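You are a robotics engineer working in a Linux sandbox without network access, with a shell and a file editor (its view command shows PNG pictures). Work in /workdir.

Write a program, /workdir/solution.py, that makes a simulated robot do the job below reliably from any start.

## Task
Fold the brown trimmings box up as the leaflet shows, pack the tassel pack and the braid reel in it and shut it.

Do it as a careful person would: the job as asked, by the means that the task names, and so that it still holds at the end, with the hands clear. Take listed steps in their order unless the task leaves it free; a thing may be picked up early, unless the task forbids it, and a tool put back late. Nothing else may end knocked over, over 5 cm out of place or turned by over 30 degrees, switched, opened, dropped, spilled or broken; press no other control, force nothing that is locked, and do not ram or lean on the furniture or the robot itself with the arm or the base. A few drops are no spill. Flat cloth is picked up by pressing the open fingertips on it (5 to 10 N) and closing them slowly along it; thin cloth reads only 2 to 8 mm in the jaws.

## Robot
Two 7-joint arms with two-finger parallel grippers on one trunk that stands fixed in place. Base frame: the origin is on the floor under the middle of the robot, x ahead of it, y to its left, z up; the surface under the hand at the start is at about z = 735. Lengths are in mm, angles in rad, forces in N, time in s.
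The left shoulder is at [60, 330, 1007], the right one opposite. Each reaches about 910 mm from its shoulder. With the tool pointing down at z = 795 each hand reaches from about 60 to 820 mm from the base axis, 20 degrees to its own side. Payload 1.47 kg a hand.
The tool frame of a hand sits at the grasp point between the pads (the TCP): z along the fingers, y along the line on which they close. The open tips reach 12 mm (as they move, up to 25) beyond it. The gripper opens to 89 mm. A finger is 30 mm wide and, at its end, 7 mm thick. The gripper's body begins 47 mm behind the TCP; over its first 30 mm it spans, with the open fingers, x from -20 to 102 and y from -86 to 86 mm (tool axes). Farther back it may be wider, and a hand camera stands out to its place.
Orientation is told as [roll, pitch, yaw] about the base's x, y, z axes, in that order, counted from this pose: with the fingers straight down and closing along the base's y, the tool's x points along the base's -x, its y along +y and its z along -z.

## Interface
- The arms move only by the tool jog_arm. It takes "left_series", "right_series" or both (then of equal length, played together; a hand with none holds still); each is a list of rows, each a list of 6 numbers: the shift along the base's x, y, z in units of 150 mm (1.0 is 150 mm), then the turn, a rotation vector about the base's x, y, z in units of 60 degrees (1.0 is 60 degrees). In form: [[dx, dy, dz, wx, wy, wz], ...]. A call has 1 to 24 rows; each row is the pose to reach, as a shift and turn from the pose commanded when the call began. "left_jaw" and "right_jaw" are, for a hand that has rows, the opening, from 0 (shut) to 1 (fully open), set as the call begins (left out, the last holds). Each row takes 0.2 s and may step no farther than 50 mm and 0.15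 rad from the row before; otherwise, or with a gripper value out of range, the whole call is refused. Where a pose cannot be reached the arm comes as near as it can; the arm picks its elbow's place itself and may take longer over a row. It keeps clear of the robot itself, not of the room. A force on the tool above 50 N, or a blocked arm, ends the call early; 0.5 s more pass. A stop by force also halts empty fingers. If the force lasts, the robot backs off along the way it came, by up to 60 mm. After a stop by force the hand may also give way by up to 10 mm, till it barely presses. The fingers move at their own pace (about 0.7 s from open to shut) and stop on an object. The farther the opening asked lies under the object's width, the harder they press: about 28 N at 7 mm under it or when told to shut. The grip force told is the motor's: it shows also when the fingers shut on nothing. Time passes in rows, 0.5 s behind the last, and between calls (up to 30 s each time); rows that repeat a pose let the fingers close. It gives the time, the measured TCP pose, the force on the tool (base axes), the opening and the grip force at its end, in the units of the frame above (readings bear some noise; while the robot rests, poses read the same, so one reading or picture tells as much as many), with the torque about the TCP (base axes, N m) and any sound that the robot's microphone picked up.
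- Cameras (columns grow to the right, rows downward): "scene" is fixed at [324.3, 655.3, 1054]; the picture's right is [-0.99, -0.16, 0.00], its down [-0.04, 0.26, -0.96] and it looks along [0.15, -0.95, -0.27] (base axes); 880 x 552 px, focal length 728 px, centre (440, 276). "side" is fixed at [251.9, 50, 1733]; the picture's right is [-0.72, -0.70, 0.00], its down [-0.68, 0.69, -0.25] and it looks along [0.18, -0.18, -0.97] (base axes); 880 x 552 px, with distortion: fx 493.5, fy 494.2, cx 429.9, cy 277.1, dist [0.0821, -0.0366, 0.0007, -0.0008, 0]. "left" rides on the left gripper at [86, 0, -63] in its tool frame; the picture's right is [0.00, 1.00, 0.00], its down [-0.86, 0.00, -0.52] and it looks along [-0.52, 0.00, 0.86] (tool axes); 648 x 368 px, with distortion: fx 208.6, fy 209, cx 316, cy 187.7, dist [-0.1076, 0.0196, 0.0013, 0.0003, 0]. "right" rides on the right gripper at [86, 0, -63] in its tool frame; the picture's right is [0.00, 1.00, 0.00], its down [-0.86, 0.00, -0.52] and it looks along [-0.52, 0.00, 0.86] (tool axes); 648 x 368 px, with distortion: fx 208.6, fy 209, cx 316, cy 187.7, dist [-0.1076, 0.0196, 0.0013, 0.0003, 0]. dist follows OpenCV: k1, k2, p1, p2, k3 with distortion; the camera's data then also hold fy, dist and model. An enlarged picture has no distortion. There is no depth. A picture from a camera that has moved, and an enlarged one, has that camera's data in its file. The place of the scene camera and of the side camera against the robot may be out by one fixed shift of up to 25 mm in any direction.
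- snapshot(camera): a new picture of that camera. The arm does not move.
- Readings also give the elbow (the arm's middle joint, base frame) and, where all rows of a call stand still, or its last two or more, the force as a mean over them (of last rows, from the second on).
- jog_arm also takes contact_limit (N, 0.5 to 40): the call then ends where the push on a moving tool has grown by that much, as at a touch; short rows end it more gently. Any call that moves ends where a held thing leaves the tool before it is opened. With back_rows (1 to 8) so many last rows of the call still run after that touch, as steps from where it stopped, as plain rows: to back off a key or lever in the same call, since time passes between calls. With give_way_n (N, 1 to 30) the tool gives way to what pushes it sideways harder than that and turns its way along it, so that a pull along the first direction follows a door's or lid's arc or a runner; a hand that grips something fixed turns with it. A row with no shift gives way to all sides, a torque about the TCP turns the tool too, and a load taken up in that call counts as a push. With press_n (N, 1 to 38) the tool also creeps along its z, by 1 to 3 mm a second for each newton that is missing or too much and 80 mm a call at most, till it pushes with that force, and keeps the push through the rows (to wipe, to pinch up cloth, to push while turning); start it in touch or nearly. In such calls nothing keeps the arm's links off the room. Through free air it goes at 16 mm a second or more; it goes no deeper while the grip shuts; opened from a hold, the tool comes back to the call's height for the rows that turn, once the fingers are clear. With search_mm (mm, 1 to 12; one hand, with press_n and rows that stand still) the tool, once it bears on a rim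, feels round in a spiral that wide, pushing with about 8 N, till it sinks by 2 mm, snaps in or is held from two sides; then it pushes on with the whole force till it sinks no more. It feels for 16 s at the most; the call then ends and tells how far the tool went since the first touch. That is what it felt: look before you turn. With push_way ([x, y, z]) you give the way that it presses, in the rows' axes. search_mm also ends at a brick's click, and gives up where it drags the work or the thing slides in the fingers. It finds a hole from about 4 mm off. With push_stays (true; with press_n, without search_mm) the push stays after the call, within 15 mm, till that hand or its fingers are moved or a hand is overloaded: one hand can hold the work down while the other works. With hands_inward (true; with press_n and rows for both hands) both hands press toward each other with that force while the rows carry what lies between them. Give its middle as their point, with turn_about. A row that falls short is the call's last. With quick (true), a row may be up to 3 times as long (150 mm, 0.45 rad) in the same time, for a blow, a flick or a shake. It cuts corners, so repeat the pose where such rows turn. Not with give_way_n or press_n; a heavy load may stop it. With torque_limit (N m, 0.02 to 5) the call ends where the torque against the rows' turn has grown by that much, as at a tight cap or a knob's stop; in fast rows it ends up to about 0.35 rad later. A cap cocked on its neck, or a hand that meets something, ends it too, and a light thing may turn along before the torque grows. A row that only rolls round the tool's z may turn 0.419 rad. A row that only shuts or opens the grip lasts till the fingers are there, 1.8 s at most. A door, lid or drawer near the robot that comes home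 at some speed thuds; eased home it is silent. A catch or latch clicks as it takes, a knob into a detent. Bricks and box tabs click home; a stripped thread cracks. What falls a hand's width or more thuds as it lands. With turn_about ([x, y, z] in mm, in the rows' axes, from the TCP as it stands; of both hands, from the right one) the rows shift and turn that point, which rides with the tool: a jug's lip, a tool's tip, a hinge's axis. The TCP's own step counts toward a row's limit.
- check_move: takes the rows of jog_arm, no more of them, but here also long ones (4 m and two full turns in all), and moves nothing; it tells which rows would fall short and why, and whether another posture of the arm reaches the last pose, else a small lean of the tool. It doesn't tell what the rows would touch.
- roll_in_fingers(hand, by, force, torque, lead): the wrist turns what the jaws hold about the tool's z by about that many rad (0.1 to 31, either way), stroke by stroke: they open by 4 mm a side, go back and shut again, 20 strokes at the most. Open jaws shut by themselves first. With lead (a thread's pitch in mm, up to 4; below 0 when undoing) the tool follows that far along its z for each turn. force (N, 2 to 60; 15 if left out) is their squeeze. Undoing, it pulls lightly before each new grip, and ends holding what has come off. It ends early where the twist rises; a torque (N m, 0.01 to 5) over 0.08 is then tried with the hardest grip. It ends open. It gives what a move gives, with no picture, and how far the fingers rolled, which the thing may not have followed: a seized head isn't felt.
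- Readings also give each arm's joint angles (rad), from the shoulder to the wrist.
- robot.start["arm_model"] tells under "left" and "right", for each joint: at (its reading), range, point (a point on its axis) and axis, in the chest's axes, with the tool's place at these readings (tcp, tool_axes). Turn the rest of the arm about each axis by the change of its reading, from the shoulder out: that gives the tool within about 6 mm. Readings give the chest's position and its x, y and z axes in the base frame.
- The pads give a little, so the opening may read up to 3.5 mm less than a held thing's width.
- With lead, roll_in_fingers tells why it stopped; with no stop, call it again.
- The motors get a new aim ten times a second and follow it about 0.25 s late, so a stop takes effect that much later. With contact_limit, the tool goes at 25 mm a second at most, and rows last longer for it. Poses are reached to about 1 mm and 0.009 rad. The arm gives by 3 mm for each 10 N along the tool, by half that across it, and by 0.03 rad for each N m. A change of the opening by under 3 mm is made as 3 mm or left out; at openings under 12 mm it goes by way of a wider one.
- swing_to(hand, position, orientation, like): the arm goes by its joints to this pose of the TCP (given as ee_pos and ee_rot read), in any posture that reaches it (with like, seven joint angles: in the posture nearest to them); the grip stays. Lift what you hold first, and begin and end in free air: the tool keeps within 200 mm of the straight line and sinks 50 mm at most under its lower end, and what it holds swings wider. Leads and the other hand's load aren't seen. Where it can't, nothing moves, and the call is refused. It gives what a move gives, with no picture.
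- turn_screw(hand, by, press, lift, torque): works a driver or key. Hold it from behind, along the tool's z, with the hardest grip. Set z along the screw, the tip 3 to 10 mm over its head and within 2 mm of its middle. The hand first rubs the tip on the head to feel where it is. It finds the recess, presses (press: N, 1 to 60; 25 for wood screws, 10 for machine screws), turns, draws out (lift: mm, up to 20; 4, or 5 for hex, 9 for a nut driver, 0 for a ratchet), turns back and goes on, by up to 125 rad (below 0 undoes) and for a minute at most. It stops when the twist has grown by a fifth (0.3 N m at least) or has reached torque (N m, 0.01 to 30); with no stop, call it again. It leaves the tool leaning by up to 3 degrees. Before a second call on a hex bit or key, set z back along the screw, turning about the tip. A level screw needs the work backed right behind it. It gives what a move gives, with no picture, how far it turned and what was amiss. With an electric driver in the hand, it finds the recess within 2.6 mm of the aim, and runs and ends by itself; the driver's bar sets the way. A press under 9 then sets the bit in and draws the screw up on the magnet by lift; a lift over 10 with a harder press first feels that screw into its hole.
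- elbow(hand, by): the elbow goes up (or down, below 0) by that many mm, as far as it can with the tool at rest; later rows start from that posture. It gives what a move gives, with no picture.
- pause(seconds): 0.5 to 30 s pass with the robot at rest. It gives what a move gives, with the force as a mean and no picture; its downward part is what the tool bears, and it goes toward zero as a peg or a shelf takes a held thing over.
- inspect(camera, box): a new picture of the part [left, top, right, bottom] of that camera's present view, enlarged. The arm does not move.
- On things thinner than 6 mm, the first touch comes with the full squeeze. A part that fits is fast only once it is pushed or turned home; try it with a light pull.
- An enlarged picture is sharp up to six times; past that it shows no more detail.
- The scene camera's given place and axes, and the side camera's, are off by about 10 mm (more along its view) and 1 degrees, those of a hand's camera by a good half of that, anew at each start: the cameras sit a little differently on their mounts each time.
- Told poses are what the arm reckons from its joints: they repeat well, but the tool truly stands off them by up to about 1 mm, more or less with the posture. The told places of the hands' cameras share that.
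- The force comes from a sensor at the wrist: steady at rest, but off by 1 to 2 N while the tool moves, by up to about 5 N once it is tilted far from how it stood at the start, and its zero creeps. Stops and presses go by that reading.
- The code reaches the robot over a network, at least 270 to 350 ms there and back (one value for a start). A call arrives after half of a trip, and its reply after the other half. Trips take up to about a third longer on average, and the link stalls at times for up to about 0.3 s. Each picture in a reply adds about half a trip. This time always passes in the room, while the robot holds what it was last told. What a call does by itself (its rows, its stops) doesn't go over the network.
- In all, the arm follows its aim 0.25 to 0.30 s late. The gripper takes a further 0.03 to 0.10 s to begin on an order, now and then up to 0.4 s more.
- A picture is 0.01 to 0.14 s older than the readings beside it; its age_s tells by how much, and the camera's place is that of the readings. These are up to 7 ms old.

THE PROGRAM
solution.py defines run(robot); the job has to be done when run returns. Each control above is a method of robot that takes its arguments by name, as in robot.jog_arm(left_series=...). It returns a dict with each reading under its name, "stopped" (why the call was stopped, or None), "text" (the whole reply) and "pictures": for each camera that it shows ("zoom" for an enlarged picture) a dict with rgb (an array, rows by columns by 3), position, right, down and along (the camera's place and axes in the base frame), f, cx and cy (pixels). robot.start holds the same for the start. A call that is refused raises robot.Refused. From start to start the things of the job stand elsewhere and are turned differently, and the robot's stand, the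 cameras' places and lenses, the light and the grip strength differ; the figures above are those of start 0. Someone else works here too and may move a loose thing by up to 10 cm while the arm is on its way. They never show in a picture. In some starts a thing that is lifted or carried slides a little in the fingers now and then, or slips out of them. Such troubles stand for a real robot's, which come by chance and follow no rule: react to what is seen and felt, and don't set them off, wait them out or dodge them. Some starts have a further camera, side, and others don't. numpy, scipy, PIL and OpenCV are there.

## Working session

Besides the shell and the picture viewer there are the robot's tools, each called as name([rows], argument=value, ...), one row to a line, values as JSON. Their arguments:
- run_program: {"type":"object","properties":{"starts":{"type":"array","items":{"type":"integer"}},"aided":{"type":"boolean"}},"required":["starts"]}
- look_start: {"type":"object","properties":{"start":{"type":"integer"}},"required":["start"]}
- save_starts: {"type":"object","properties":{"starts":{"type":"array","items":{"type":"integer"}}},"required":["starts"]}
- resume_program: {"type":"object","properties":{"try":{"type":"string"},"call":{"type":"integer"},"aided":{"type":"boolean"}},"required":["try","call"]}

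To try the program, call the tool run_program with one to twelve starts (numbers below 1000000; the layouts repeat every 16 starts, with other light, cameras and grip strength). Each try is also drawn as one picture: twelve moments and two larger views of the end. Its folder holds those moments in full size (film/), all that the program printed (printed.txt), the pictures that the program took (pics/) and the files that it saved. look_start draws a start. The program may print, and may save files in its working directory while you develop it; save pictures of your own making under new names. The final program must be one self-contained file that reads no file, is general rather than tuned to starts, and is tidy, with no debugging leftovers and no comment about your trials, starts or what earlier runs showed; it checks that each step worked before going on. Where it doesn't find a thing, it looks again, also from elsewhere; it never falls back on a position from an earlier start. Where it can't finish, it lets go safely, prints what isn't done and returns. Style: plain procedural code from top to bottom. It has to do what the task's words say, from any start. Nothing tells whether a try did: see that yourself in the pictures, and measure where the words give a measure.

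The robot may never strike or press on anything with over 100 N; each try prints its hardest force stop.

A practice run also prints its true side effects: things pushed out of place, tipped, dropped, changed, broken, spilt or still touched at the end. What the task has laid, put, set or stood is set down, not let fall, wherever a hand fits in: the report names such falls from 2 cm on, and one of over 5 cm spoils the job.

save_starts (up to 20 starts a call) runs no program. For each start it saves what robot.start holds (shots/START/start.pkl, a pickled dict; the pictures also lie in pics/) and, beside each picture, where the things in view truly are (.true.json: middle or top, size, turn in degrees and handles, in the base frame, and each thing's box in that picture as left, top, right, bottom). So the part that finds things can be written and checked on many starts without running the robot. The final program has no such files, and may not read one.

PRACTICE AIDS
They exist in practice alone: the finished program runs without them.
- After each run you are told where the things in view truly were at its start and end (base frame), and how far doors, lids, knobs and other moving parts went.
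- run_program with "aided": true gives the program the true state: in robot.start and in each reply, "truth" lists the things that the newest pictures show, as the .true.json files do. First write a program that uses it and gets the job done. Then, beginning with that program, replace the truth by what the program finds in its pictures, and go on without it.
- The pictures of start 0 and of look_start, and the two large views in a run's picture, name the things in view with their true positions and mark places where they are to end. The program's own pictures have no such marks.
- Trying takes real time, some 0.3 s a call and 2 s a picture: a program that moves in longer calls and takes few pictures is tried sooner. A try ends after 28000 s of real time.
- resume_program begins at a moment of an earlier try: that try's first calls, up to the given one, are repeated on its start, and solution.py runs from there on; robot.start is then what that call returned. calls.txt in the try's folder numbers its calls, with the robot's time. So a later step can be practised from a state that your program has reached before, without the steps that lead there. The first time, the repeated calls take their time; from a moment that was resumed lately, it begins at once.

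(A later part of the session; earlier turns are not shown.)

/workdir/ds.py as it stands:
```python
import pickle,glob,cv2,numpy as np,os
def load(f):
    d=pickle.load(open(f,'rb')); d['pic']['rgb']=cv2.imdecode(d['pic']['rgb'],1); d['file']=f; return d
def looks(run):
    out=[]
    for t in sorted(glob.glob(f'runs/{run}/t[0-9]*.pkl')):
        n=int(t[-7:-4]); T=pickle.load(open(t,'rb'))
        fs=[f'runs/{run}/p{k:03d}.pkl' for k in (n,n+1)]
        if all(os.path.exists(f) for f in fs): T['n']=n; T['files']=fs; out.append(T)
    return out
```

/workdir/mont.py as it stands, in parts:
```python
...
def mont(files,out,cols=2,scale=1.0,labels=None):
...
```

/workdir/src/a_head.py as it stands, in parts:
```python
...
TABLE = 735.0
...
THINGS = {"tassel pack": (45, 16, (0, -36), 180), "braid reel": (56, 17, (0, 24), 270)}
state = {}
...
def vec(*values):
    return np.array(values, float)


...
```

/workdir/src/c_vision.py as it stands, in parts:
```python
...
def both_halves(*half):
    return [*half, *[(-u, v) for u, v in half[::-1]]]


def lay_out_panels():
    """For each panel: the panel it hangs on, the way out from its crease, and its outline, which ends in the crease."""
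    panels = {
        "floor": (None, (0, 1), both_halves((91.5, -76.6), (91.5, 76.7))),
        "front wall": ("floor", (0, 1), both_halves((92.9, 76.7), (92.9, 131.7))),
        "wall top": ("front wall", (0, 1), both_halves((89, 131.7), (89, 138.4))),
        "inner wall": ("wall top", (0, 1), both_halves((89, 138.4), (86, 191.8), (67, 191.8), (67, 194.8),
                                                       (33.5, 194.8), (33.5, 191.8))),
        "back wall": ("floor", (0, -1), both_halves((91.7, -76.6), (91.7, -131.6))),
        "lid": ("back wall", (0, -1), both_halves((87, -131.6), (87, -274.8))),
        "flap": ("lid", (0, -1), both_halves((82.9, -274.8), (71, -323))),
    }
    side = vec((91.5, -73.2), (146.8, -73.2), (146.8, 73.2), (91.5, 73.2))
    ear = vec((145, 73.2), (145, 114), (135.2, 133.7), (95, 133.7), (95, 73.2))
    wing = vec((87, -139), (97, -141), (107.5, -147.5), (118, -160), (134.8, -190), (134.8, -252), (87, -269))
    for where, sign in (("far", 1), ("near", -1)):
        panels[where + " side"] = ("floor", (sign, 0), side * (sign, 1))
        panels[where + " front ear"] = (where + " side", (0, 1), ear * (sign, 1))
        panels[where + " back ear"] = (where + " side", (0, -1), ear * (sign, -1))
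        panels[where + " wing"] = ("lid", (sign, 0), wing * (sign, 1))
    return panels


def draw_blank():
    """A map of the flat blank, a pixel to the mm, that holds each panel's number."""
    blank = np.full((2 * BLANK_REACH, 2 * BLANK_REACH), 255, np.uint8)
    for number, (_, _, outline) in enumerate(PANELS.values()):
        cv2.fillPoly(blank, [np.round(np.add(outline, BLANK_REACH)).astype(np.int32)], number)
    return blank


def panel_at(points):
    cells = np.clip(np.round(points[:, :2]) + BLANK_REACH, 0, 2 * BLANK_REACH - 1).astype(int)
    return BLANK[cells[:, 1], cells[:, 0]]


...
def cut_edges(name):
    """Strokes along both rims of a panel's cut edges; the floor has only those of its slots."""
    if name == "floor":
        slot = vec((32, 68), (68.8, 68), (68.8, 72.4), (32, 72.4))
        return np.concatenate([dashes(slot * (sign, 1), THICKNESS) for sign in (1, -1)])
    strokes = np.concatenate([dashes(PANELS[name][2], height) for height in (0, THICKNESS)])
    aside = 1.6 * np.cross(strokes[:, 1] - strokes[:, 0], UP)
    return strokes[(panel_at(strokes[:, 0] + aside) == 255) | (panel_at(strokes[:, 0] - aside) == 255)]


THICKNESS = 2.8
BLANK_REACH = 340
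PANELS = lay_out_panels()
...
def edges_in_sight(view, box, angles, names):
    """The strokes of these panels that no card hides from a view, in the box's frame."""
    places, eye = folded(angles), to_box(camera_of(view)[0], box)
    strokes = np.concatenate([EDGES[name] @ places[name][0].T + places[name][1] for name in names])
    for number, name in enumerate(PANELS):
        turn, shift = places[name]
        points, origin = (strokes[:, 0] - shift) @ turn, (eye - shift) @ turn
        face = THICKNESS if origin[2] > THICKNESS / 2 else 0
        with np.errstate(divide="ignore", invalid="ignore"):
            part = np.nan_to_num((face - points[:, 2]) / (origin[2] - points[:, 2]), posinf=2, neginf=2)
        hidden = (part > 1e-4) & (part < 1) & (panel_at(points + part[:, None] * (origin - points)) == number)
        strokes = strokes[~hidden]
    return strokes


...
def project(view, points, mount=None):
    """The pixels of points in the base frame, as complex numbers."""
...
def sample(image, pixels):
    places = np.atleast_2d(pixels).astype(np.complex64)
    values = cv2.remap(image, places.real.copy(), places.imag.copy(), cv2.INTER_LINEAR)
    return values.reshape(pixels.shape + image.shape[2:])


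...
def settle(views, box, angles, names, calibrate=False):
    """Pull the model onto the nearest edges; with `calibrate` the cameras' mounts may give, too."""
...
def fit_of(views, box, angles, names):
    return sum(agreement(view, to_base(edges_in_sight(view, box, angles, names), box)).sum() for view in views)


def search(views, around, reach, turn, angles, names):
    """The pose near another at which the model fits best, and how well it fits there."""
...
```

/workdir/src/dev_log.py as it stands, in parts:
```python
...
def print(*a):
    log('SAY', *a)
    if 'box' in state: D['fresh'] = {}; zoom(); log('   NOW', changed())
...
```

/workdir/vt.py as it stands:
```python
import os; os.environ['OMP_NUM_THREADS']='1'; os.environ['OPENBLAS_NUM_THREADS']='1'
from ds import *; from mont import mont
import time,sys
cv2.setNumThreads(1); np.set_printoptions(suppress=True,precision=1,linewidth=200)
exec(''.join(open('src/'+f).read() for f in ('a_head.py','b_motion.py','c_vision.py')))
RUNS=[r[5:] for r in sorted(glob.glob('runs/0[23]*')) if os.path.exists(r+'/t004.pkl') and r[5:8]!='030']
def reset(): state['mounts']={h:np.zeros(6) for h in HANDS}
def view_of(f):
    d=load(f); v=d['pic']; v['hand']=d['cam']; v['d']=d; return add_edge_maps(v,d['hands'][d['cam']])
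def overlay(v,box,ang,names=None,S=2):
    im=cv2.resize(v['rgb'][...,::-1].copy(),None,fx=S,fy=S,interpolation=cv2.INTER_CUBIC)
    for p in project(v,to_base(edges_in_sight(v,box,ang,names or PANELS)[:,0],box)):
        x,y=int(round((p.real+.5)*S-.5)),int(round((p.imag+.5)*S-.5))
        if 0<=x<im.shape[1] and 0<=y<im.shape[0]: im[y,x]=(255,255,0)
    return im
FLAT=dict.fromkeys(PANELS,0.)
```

View /workdir/v/a.png

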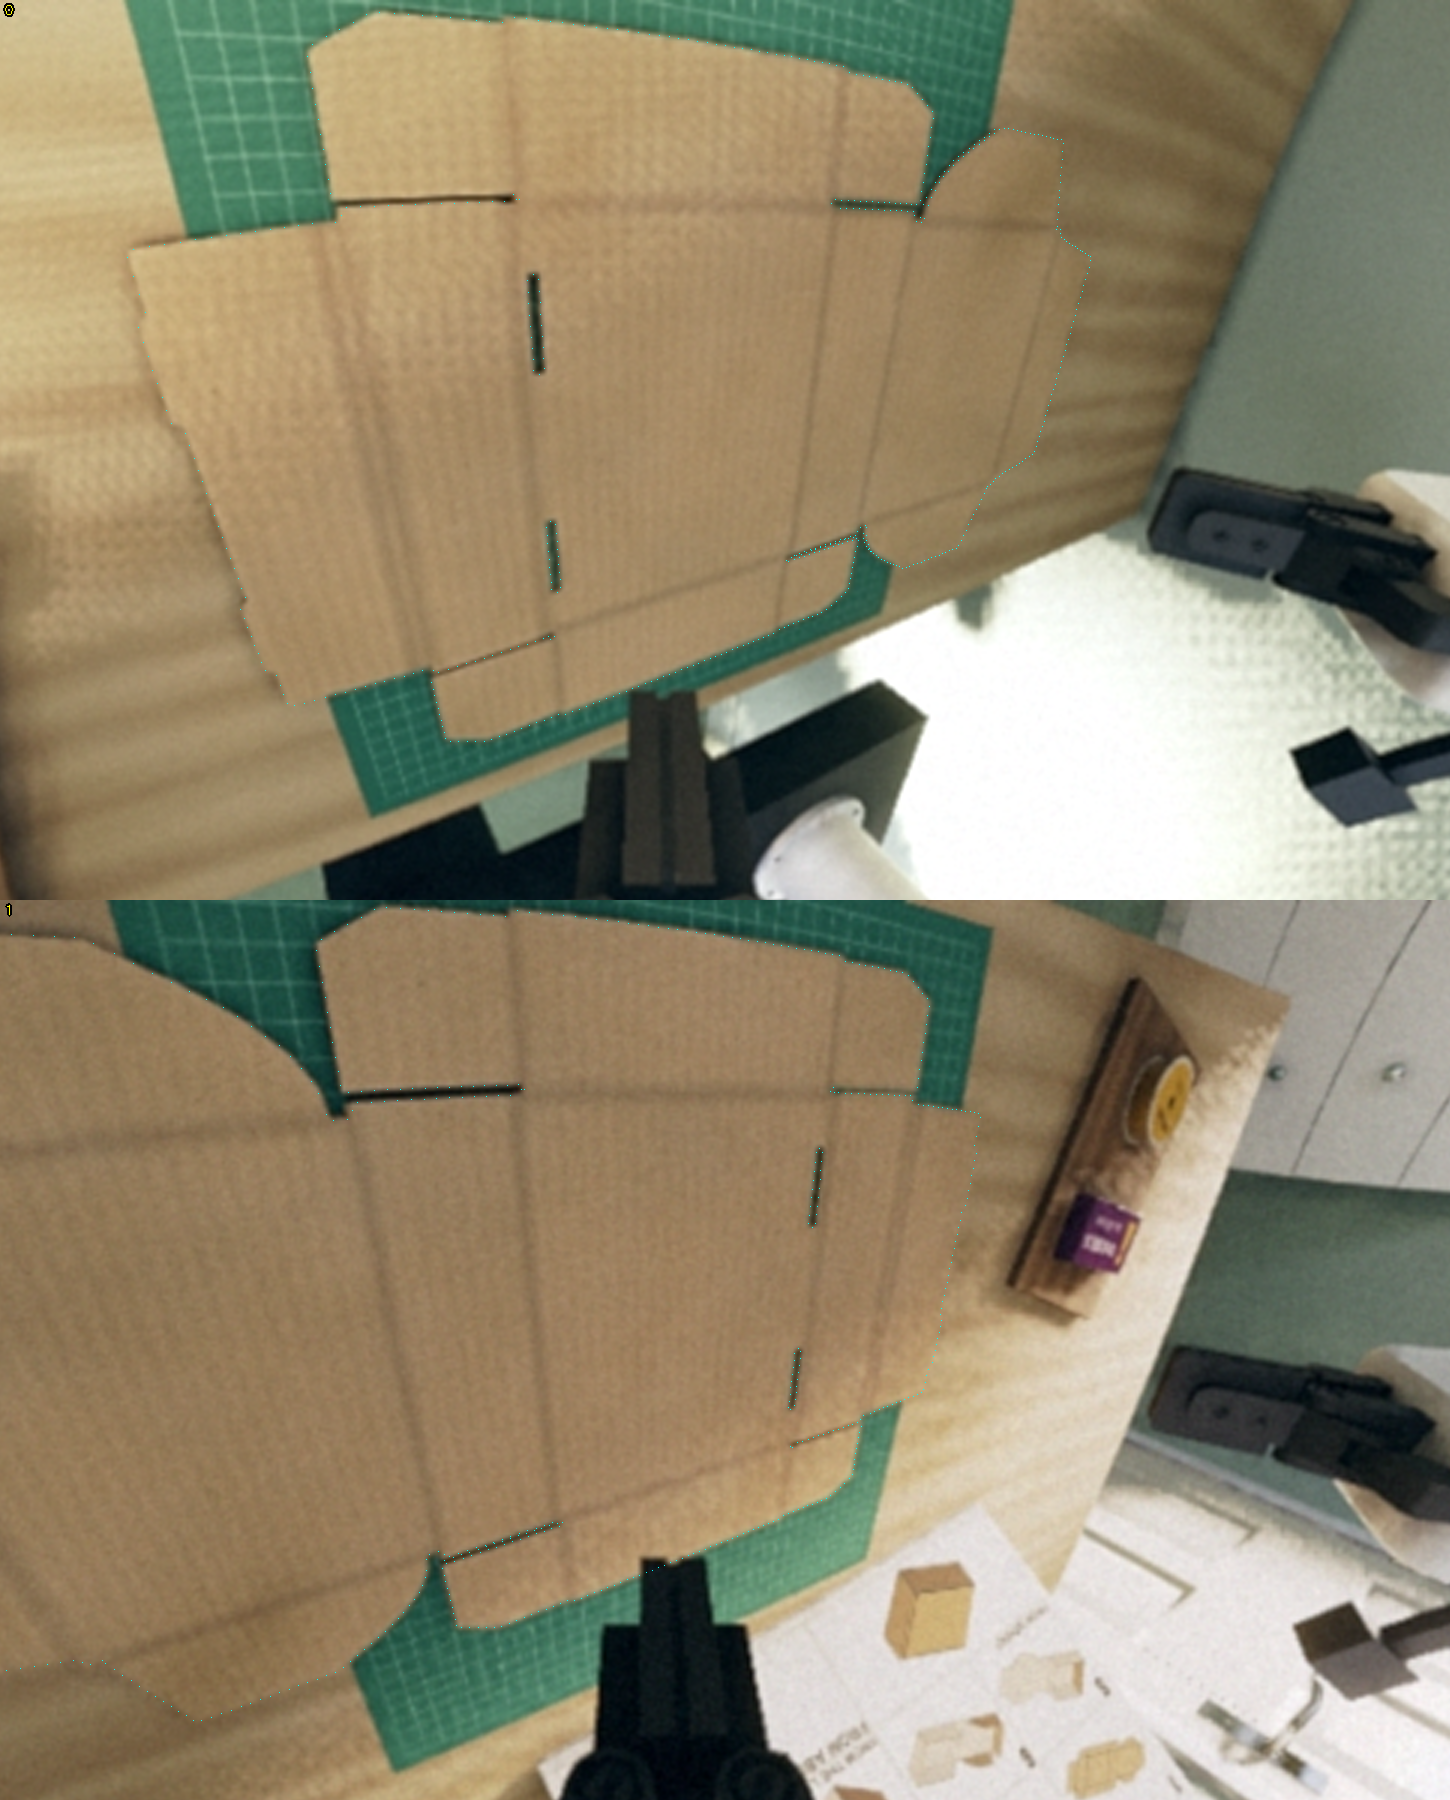

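```bash
cd /workdir; python3 - <<'E'
s=open('src/c_vision.py').read()
s=s.replace('both_halves((89, 131.7), (89, 138.4))','both_halves((92.9, 131.7), (92.9, 138.4))')
s=s.replace('a pixel to the mm','four pixels to the mm').replace('np.round(np.add(outline, BLANK_REACH))','np.round(4 * vec(*outline) + BLANK_REACH)').replace('np.round(points[:, :2]) + BLANK_REACH','np.round(4 * points[:, :2]) + BLANK_REACH').replace('BLANK_REACH = 340','BLANK_REACH = 1320').replace('aside = 1.6 *','aside = 0.8 *')
s=s.replace('''(part > 1e-4) & (part < 1) & (panel_at''','''(abs(face - points[:, 2]) > 0.1) & (part > 0) & (part < 1) & (panel_at''')
open('src/c_vision.py','w').write(s)
E
cat > t1.py <<'E'
from vt import *
M={}
for r in RUNS:
    reset(); L=looks(r)
    V=[view_of(f) for l in L[:3] for f in l['files']]
    b2=settle(V,L[0]['box']+(5,5,1),FLAT,PANELS,True); M[r]=state['mounts']
    print(r[9:],b2-L[0]['box'],round(fit_of(V,b2,FLAT,PANELS)),end=' ')
pickle.dump(M,open('mounts.pkl','wb'))
E
cat > t3.py <<'E'
from vt import *
from multiprocessing import Pool
M=pickle.load(open('mounts.pkl','rb'))
ORDER=['far side','near side','far back ear','near back ear','far front ear','near front ear','front wall','near wing','far wing','flap','back wall']
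def one(r):
    out=[]; state['mounts']=M[r]; L=looks(r); prev=FLAT
    for l in L[2:]:
        V=[view_of(f) for f in l['files']]; true={**FLAT,**{k:v for k,v in l['angles'].items() if k in PANELS}}
        ang={k:(a if abs(a-true[k])<15 else true[k]) for k,a in {**FLAT,**V[0]['d']['angles']}.items() if k in PANELS}
        names=[k for k in PANELS if not(true['back wall']>10 and k in('back wall','lid','flap','far wing','near wing'))]
        box,fit=search(V,l['box']+(30,-40,5),104,18,ang,names)
        other=max([f for p,f in state['found'] if abs(p-box).max()>5] or [0])
        e=box-l['box']; sc=[]
        ch=[k for k in ORDER if abs(true[k]-prev[k])>25 and true[k]>0]; nx=[k for k in ORDER if true[k]<25][:1]; prev=true
        for k in ch+nx:
            A=np.arange(-30 if 'ear' in k else 0,112,2.); S=np.array([fit_of(V,box,{**ang,k:a},PANELS) for a in A])
            near=abs(A-true[k])<12; sc.append((k,true[k],A[S.argmax()],S[near].max()-S[~near].max() if near.any() else 0))
        out.append((r,l['n'],e,fit,other,sc))
    return out
if __name__=='__main__':
    R=sum(Pool(2).map(one,[r for r in RUNS if r[:3] in('032','033','035')]),[]); pickle.dump(R,open('t3.pkl','wb'))
    E=np.array([x[2] for x in R]); print(len(R),'rms',np.sqrt((E**2).mean(0)),'fit',np.percentile([x[3] for x in R],(0,5,50)))
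    for r,n,e,fit,other,sc in R:
        if abs(e[:2]).max()>2.5 or abs(e[2])>1 or other>.7*fit: print('POSE',r,n,e,round(fit),round(other))
    for k in ORDER:
        for pos in (0,1):
            X=[(s[3],s[2]-s[1],r,n) for r,n,*_,sc in R for s in sc if s[0]==k and (s[1]>25)==pos]
            print(k,pos,len(X),'margin',np.percentile([x[0] for x in X],(0,20,50)),'err',np.percentile([x[1] for x in X],(0,50,100)),[(x[2][:3]+x[2][9:],x[3]) for x in X if x[0]<1])
E
python3 t1.py | tr -s ' '; echo; time python3 t3.py | tr -s ' '
```

```text
0 [-0. -1. 0.] 824 14 [-1.8 0.5 0.2] 898 6 [1.1 0.5 0.3] 811 8 [0.9 0.4 0.3] 891 9 [ 0.7 -0.6 0.3] 930 17 [ 0.8 1.4 -0.4] 841 21 [-1.1 0.5 0. ] 869 30 [0. 1.6 0.2] 785 31 [-0. -0.6 0.2] 855 19 [-1. 0.1 -0.1] 854 38 [-0.5 -0.3 -0. ] 912 46 [-0.4 0.8 0. ] 800 47 [ 0.4 -1.2 0.3] 876 18 [0.1 1.4 0.1] 975 24 [-0.4 -1. 0.2] 796 35 [-0.2 1.3 -0.1] 899 37 [-0.1 -0.3 -0.1] 897 18 [0.1 1.4 0.2] 960 24 [-0.4 -0.9 0.1] 790 35 [-0.1 1.1 -0. ] 896 37 [-0.2 -0.3 -0.1] 883 multiprocessing.pool.RemoteTraceback: 
"""
Traceback (most recent call last):
  File "/workdir/t3.py", line 11, in one
    box,fit=search(V,l['box']+(30,-40,5),104,18,ang,names)
            ~~~~~~^^^^^^^^^^^^^^^^^^^^^^^^^^^^^^^^^^^^^^^^
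  File "<string>", line 462, in search
  File "<string>", line 417, in agreement
  File "<string>", line 385, in sample
cv2.error: OpenCV(4.12.0) /io/opencv/modules/imgproc/src/imgwarp.cpp:1703: error: (-215:Assertion failed) !_map1.empty() in function 'remap'

"""

The above exception was the direct cause of the following exception:

Traceback (most recent call last):
  File "/workdir/t3.py", line 21, in <module>
    R=sum(Pool(2).map(one,[r for r in RUNS if r[:3] in('032','033','035')]),[]); pickle.dump(R,open('t3.pkl','wb'))
          ~~~~~~~~~~~^^^^^^^^^^^^^^^^^^^^^^^^^^^^^^^^^^^^^^^^^^^^^^^^^^^^^^
cv2.error: OpenCV(4.12.0) /io/opencv/modules/imgproc/src/imgwarp.cpp:1703: error: (-215:Assertion failed) !_map1.empty() in function 'remap'


real	1m26.953s
user	2m17.198s
sys	0m2.351s
```

```bash
cd /workdir; python3 - <<'E'
s=open('src/c_vision.py').read()
s=s.replace('''    places = np.atleast_2d(pixels).astype(np.complex64)
''','''    if pixels.size == 0:
        return np.zeros(pixels.shape + image.shape[2:])
    places = np.atleast_2d(pixels).astype(np.complex64)
''')
open('src/c_vision.py','w').write(s)
E
time python3 t3.py | tr -s ' '
```

```text
206 rms [13.5 11.1 1.2] fit [ 10.7 22.2 183. ]
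POSE 032_start17 267 [ 1.4 1.4 -1. ] 48 19
POSE 032_start17 340 [ 0.5 1.3 -1.2] 24 13
POSE 032_start21 126 [-5.3 0.5 1.2] 122 42
POSE 032_start21 213 [-4.6 0.6 1. ] 99 -4
POSE 032_start21 323 [-0.8 -0.2 1.2] 29 17
POSE 032_start21 342 [-1.2 0.2 1.1] 24 14
POSE 033_start19 113 [-4.7 -0.3 0.9] 109 32
POSE 033_start19 142 [-2.9 -9.3 -3.2] 17 10
POSE 033_start19 152 [-8.4 -7.3 -4.9] 27 15
POSE 033_start38 143 [ 6.8 -0. 4.5] 27 4
POSE 033_start38 154 [ 2.6 -1.8 1.2] 42 11
POSE 033_start38 309 [-0.8 0.4 0.6] 20 14
POSE 033_start38 344 [79.1 55.7 -8.8] 22 21
POSE 033_start46 154 [-9.3 -0.3 -5.8] 24 8
POSE 033_start46 232 [-2.8 0.3 0.6] 102 27
POSE 033_start46 324 [-44.2 -74.6 0.4] 26 21
POSE 033_start47 114 [-3.8 -0.3 1.5] 90 34
POSE 033_start47 143 [ 5.1 -0.4 3. ] 11 -2
POSE 033_start47 154 [3.3 0.4 1.3] 56 22
POSE 033_start47 215 [-3.9 -1. 1. ] 62 18
POSE 033_start47 253 [ 0.8 -1.2 1.1] 34 19
POSE 033_start47 272 [ 1.1 -1.3 0.4] 37 27
POSE 033_start47 291 [ 0.5 -1.6 0.6] 36 26
POSE 033_start47 310 [87.5 -9.5 0.6] 17 9
POSE 035_start18 265 [-1.3 8. -0.5] 53 37
POSE 035_start18 350 [-45. -91.5 1. ] 17 11
POSE 035_start24 324 [-0.6 -1. 1. ] 12 10
POSE 035_start35 141 [2.8 1.6 1. ] 55 13
POSE 035_start35 300 [ 0.4 2.5 -0. ] 22 21
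POSE 035_start35 316 [0.7 1.8 0.1] 23 21
POSE 035_start35 349 [ 96.3 -86. 1.1] 13 11
POSE 035_start37 112 [-3.5 -1.1 0.9] 144 31
POSE 035_start37 141 [-2.1 0. -1.1] 58 13
POSE 035_start37 151 [13.5 -6.2 8.8] 21 16
POSE 035_start37 270 [-2.7 -7.1 -0.9] 25 16
POSE 035_start37 351 [99.1 24.2 3.6] 13 13
far side 0 12 margin [ 8.1 30.3 36.4] err [0. 0. 0.] []
far side 1 12 margin [ 2.8 17.1 23.7] err [-2.2 -0.7 2.7] []
near side 0 24 margin [-0.9 11.2 22.6] err [-2. 0. 32.] [('03217', 51), ('03346', 52)]
near side 1 12 margin [-9.8 9.9 25.2] err [-31.3 0.5 2.8] [('03230', 74), ('03347', 73)]
far back ear 0 12 margin [6.2 7.5 9. ] err [-1.2 -0.7 0.3] []
far back ear 1 12 margin [ 6.7 11. 15.7] err [-2. 0.1 0.9] []
near back ear 0 14 margin [ 6.9 9.3 14.8] err [-1. -0.1 1.7] []
near back ear 1 12 margin [ 8.4 10.3 14.5] err [-4.1 -0.9 1.1] []
far front ear 0 12 margin [ 1.9 14.2 18.1] err [-3.3 -0.6 1. ] []
far front ear 1 12 margin [ 3.8 10.1 16.7] err [-0.8 -0.1 5. ] []
near front ear 0 12 margin [-0. 3.4 10.5] err [-1. 0.5 13.4] [('03537', 112)]
near front ear 1 12 margin [ 3. 8.3 13.3] err [-2.1 -0.5 1. ] []
front wall 0 29 margin [-8.1 18.5 36.2] err [-12.2 -0.1 5.9] [('03537', 151)]
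front wall 1 12 margin [-6. 0.3 4.2] err [-79.5 0.3 14.4] [('03338', 177), ('03518', 174), ('03535', 173), ('03537', 185)]
near wing 0 20 margin [-4.8 0.2 6.1] err [-2.1 0. 81.9] [('03230', 161), ('03231', 177), ('03231', 194), ('03319', 168), ('03346', 177), ('03524', 169)]
near wing 1 9 margin [ 4.9 7.3 11.6] err [-4.4 -0.2 4.5] []
far wing 0 9 margin [13.2 14.9 17.1] err [-0.2 0. 0. ] []
far wing 1 9 margin [2.3 4.8 9.6] err [-3. -1.1 1.1] []
flap 0 9 margin [ 7.6 12.8 19. ] err [1.8 3.8 7.8] []
flap 1 16 margin [-17.2 -3.2 0.8] err [-86.2 0.9 21.8] [('03217', 232), ('03338', 344), ('03346', 324), ('03347', 310), ('03518', 350), ('03524', 324), ('03535', 349), ('03537', 351)]
back wall 0 11 margin [ 9. 53.8 71.2] err [ 0. 0. 11.1] []
back wall 1 17 margin [-49. -30.7 3.3] err [-88. 0.2 18.2] [('03217', 250), ('03217', 302), ('03221', 250), ('03221', 304), ('03338', 309), ('03347', 253), ('03518', 350)]
real	1m54.295s
user	3m22.415s
sys	0m2.770s
```

```bash
cd /workdir; cat > t2.py <<'E'
from vt import *
M=pickle.load(open('mounts.pkl','rb')); ims=[]; lab=[]
for a in sys.argv[1:]:
    r,n=a.split(':'); r=r[:3]+'_start'+r[3:]; state['mounts']=M[r]; l=[l for l in looks(r) if l['n']==int(n)][0]
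    for f in l['files']: ims.append(overlay(view_of(f),l['box'],{**FLAT,**l['angles']},S=1)[:300]); lab.append(a)
mont(ims,'v/a.png',2,labels=lab)
E
python3 t2.py 03537:185 03518:265 03535:316 03537:351 03347:73
```

```text
(no output)
```

View /workdir/v/a.png

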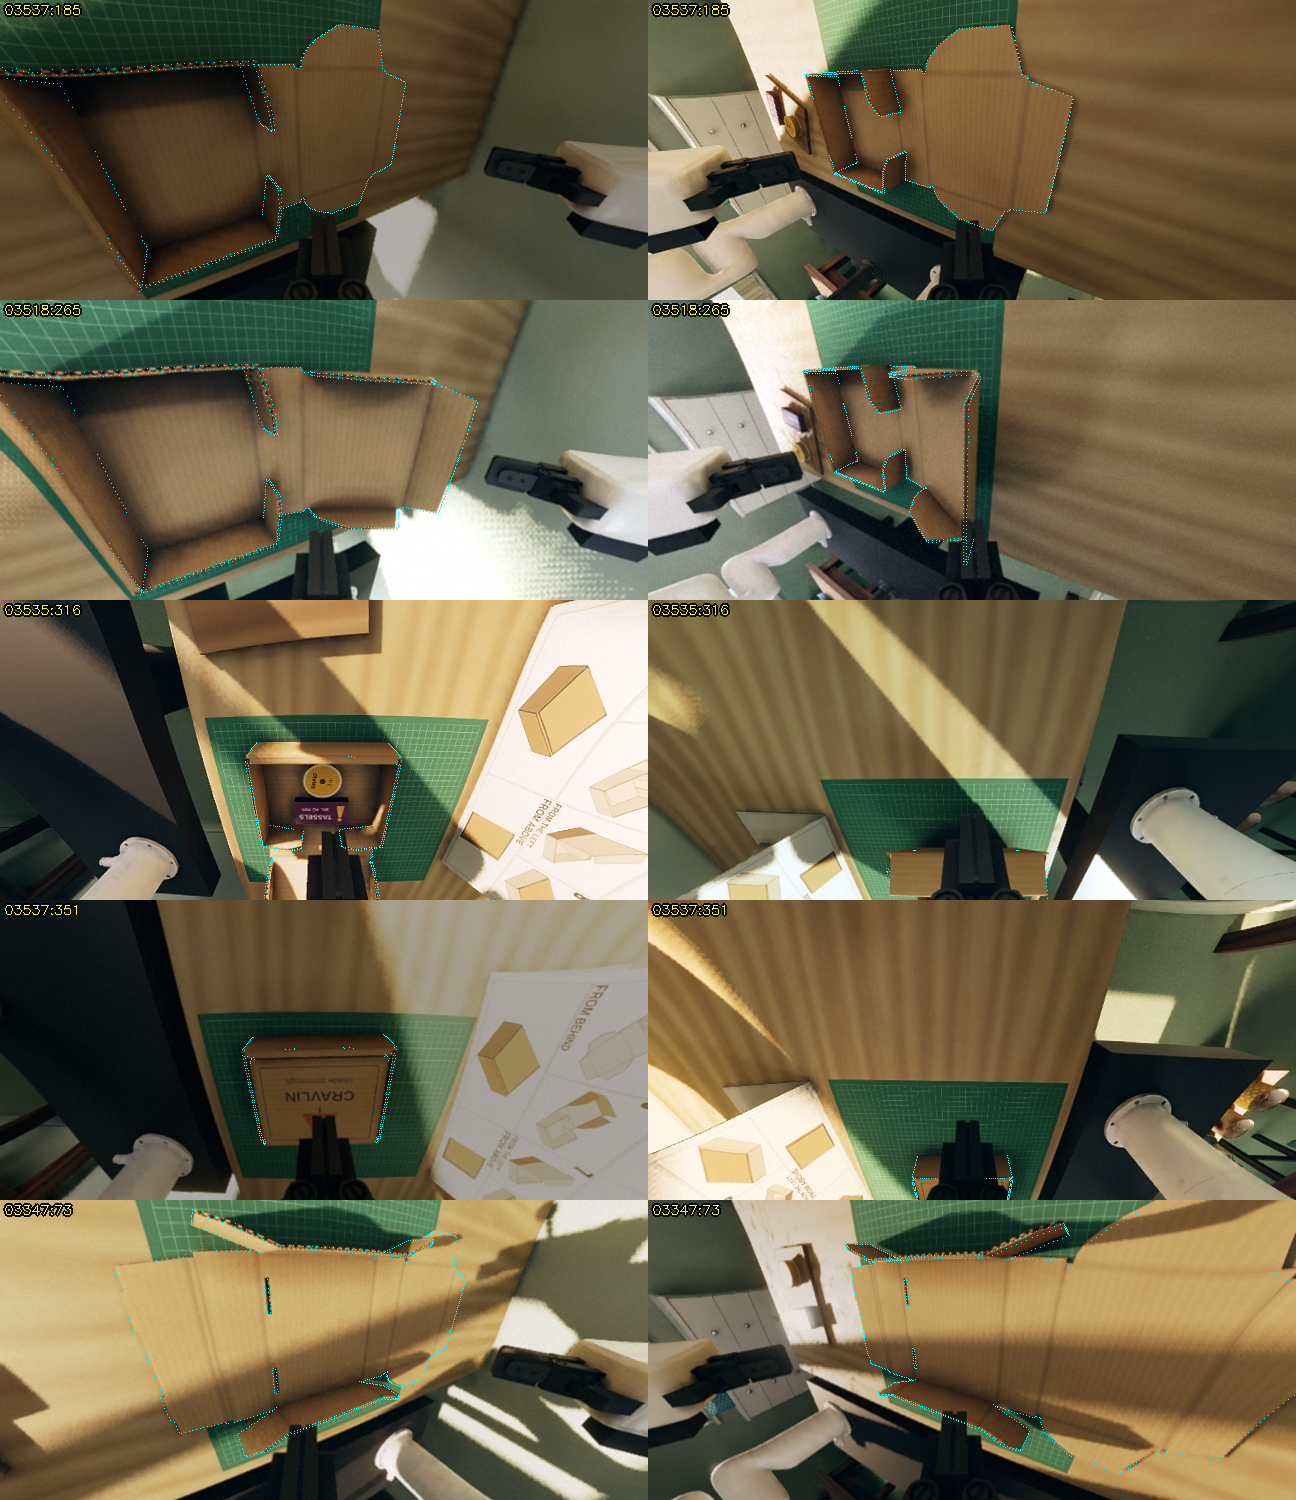

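```bash
cd /workdir
cat > t4.py <<'E'
from vt import *
M=pickle.load(open('mounts.pkl','rb')); ims=[]; lab=[]
for r in RUNS:
    if r[:3]=='034': continue
    state['mounts']=M[r]; seen=0
    for f in sorted(glob.glob(f'runs/{r}/p[0-9]*.pkl')):
        d=pickle.load(open(f,'rb'))
        if d['cam']=='left' and (f.endswith('p004.pkl') or (d['who'][0]=='pick_up' and d['hands']['left'][2]>85 and not seen)):
            seen+=d['who'][0]=='pick_up'
            v=view_of(f); T=d['truth']; c=np.mean([T[k]['centre'] for k in THINGS if k in T],0)
            g=np.arange(-105,105,1.); P=np.stack(np.meshgrid(c[0]-g,c[1]-g,[TABLE+25.5],indexing='ij'),-1)[:,:,0]
            ims.append(sample(v['rgb'],project(v,P))[...,::-1].copy()); lab.append(r[:3]+r[9:]+':'+f[-7:-4])
mont(ims,'v/a.png',7,labels=lab)
E
python3 t4.py
```

```text
(no output)
```

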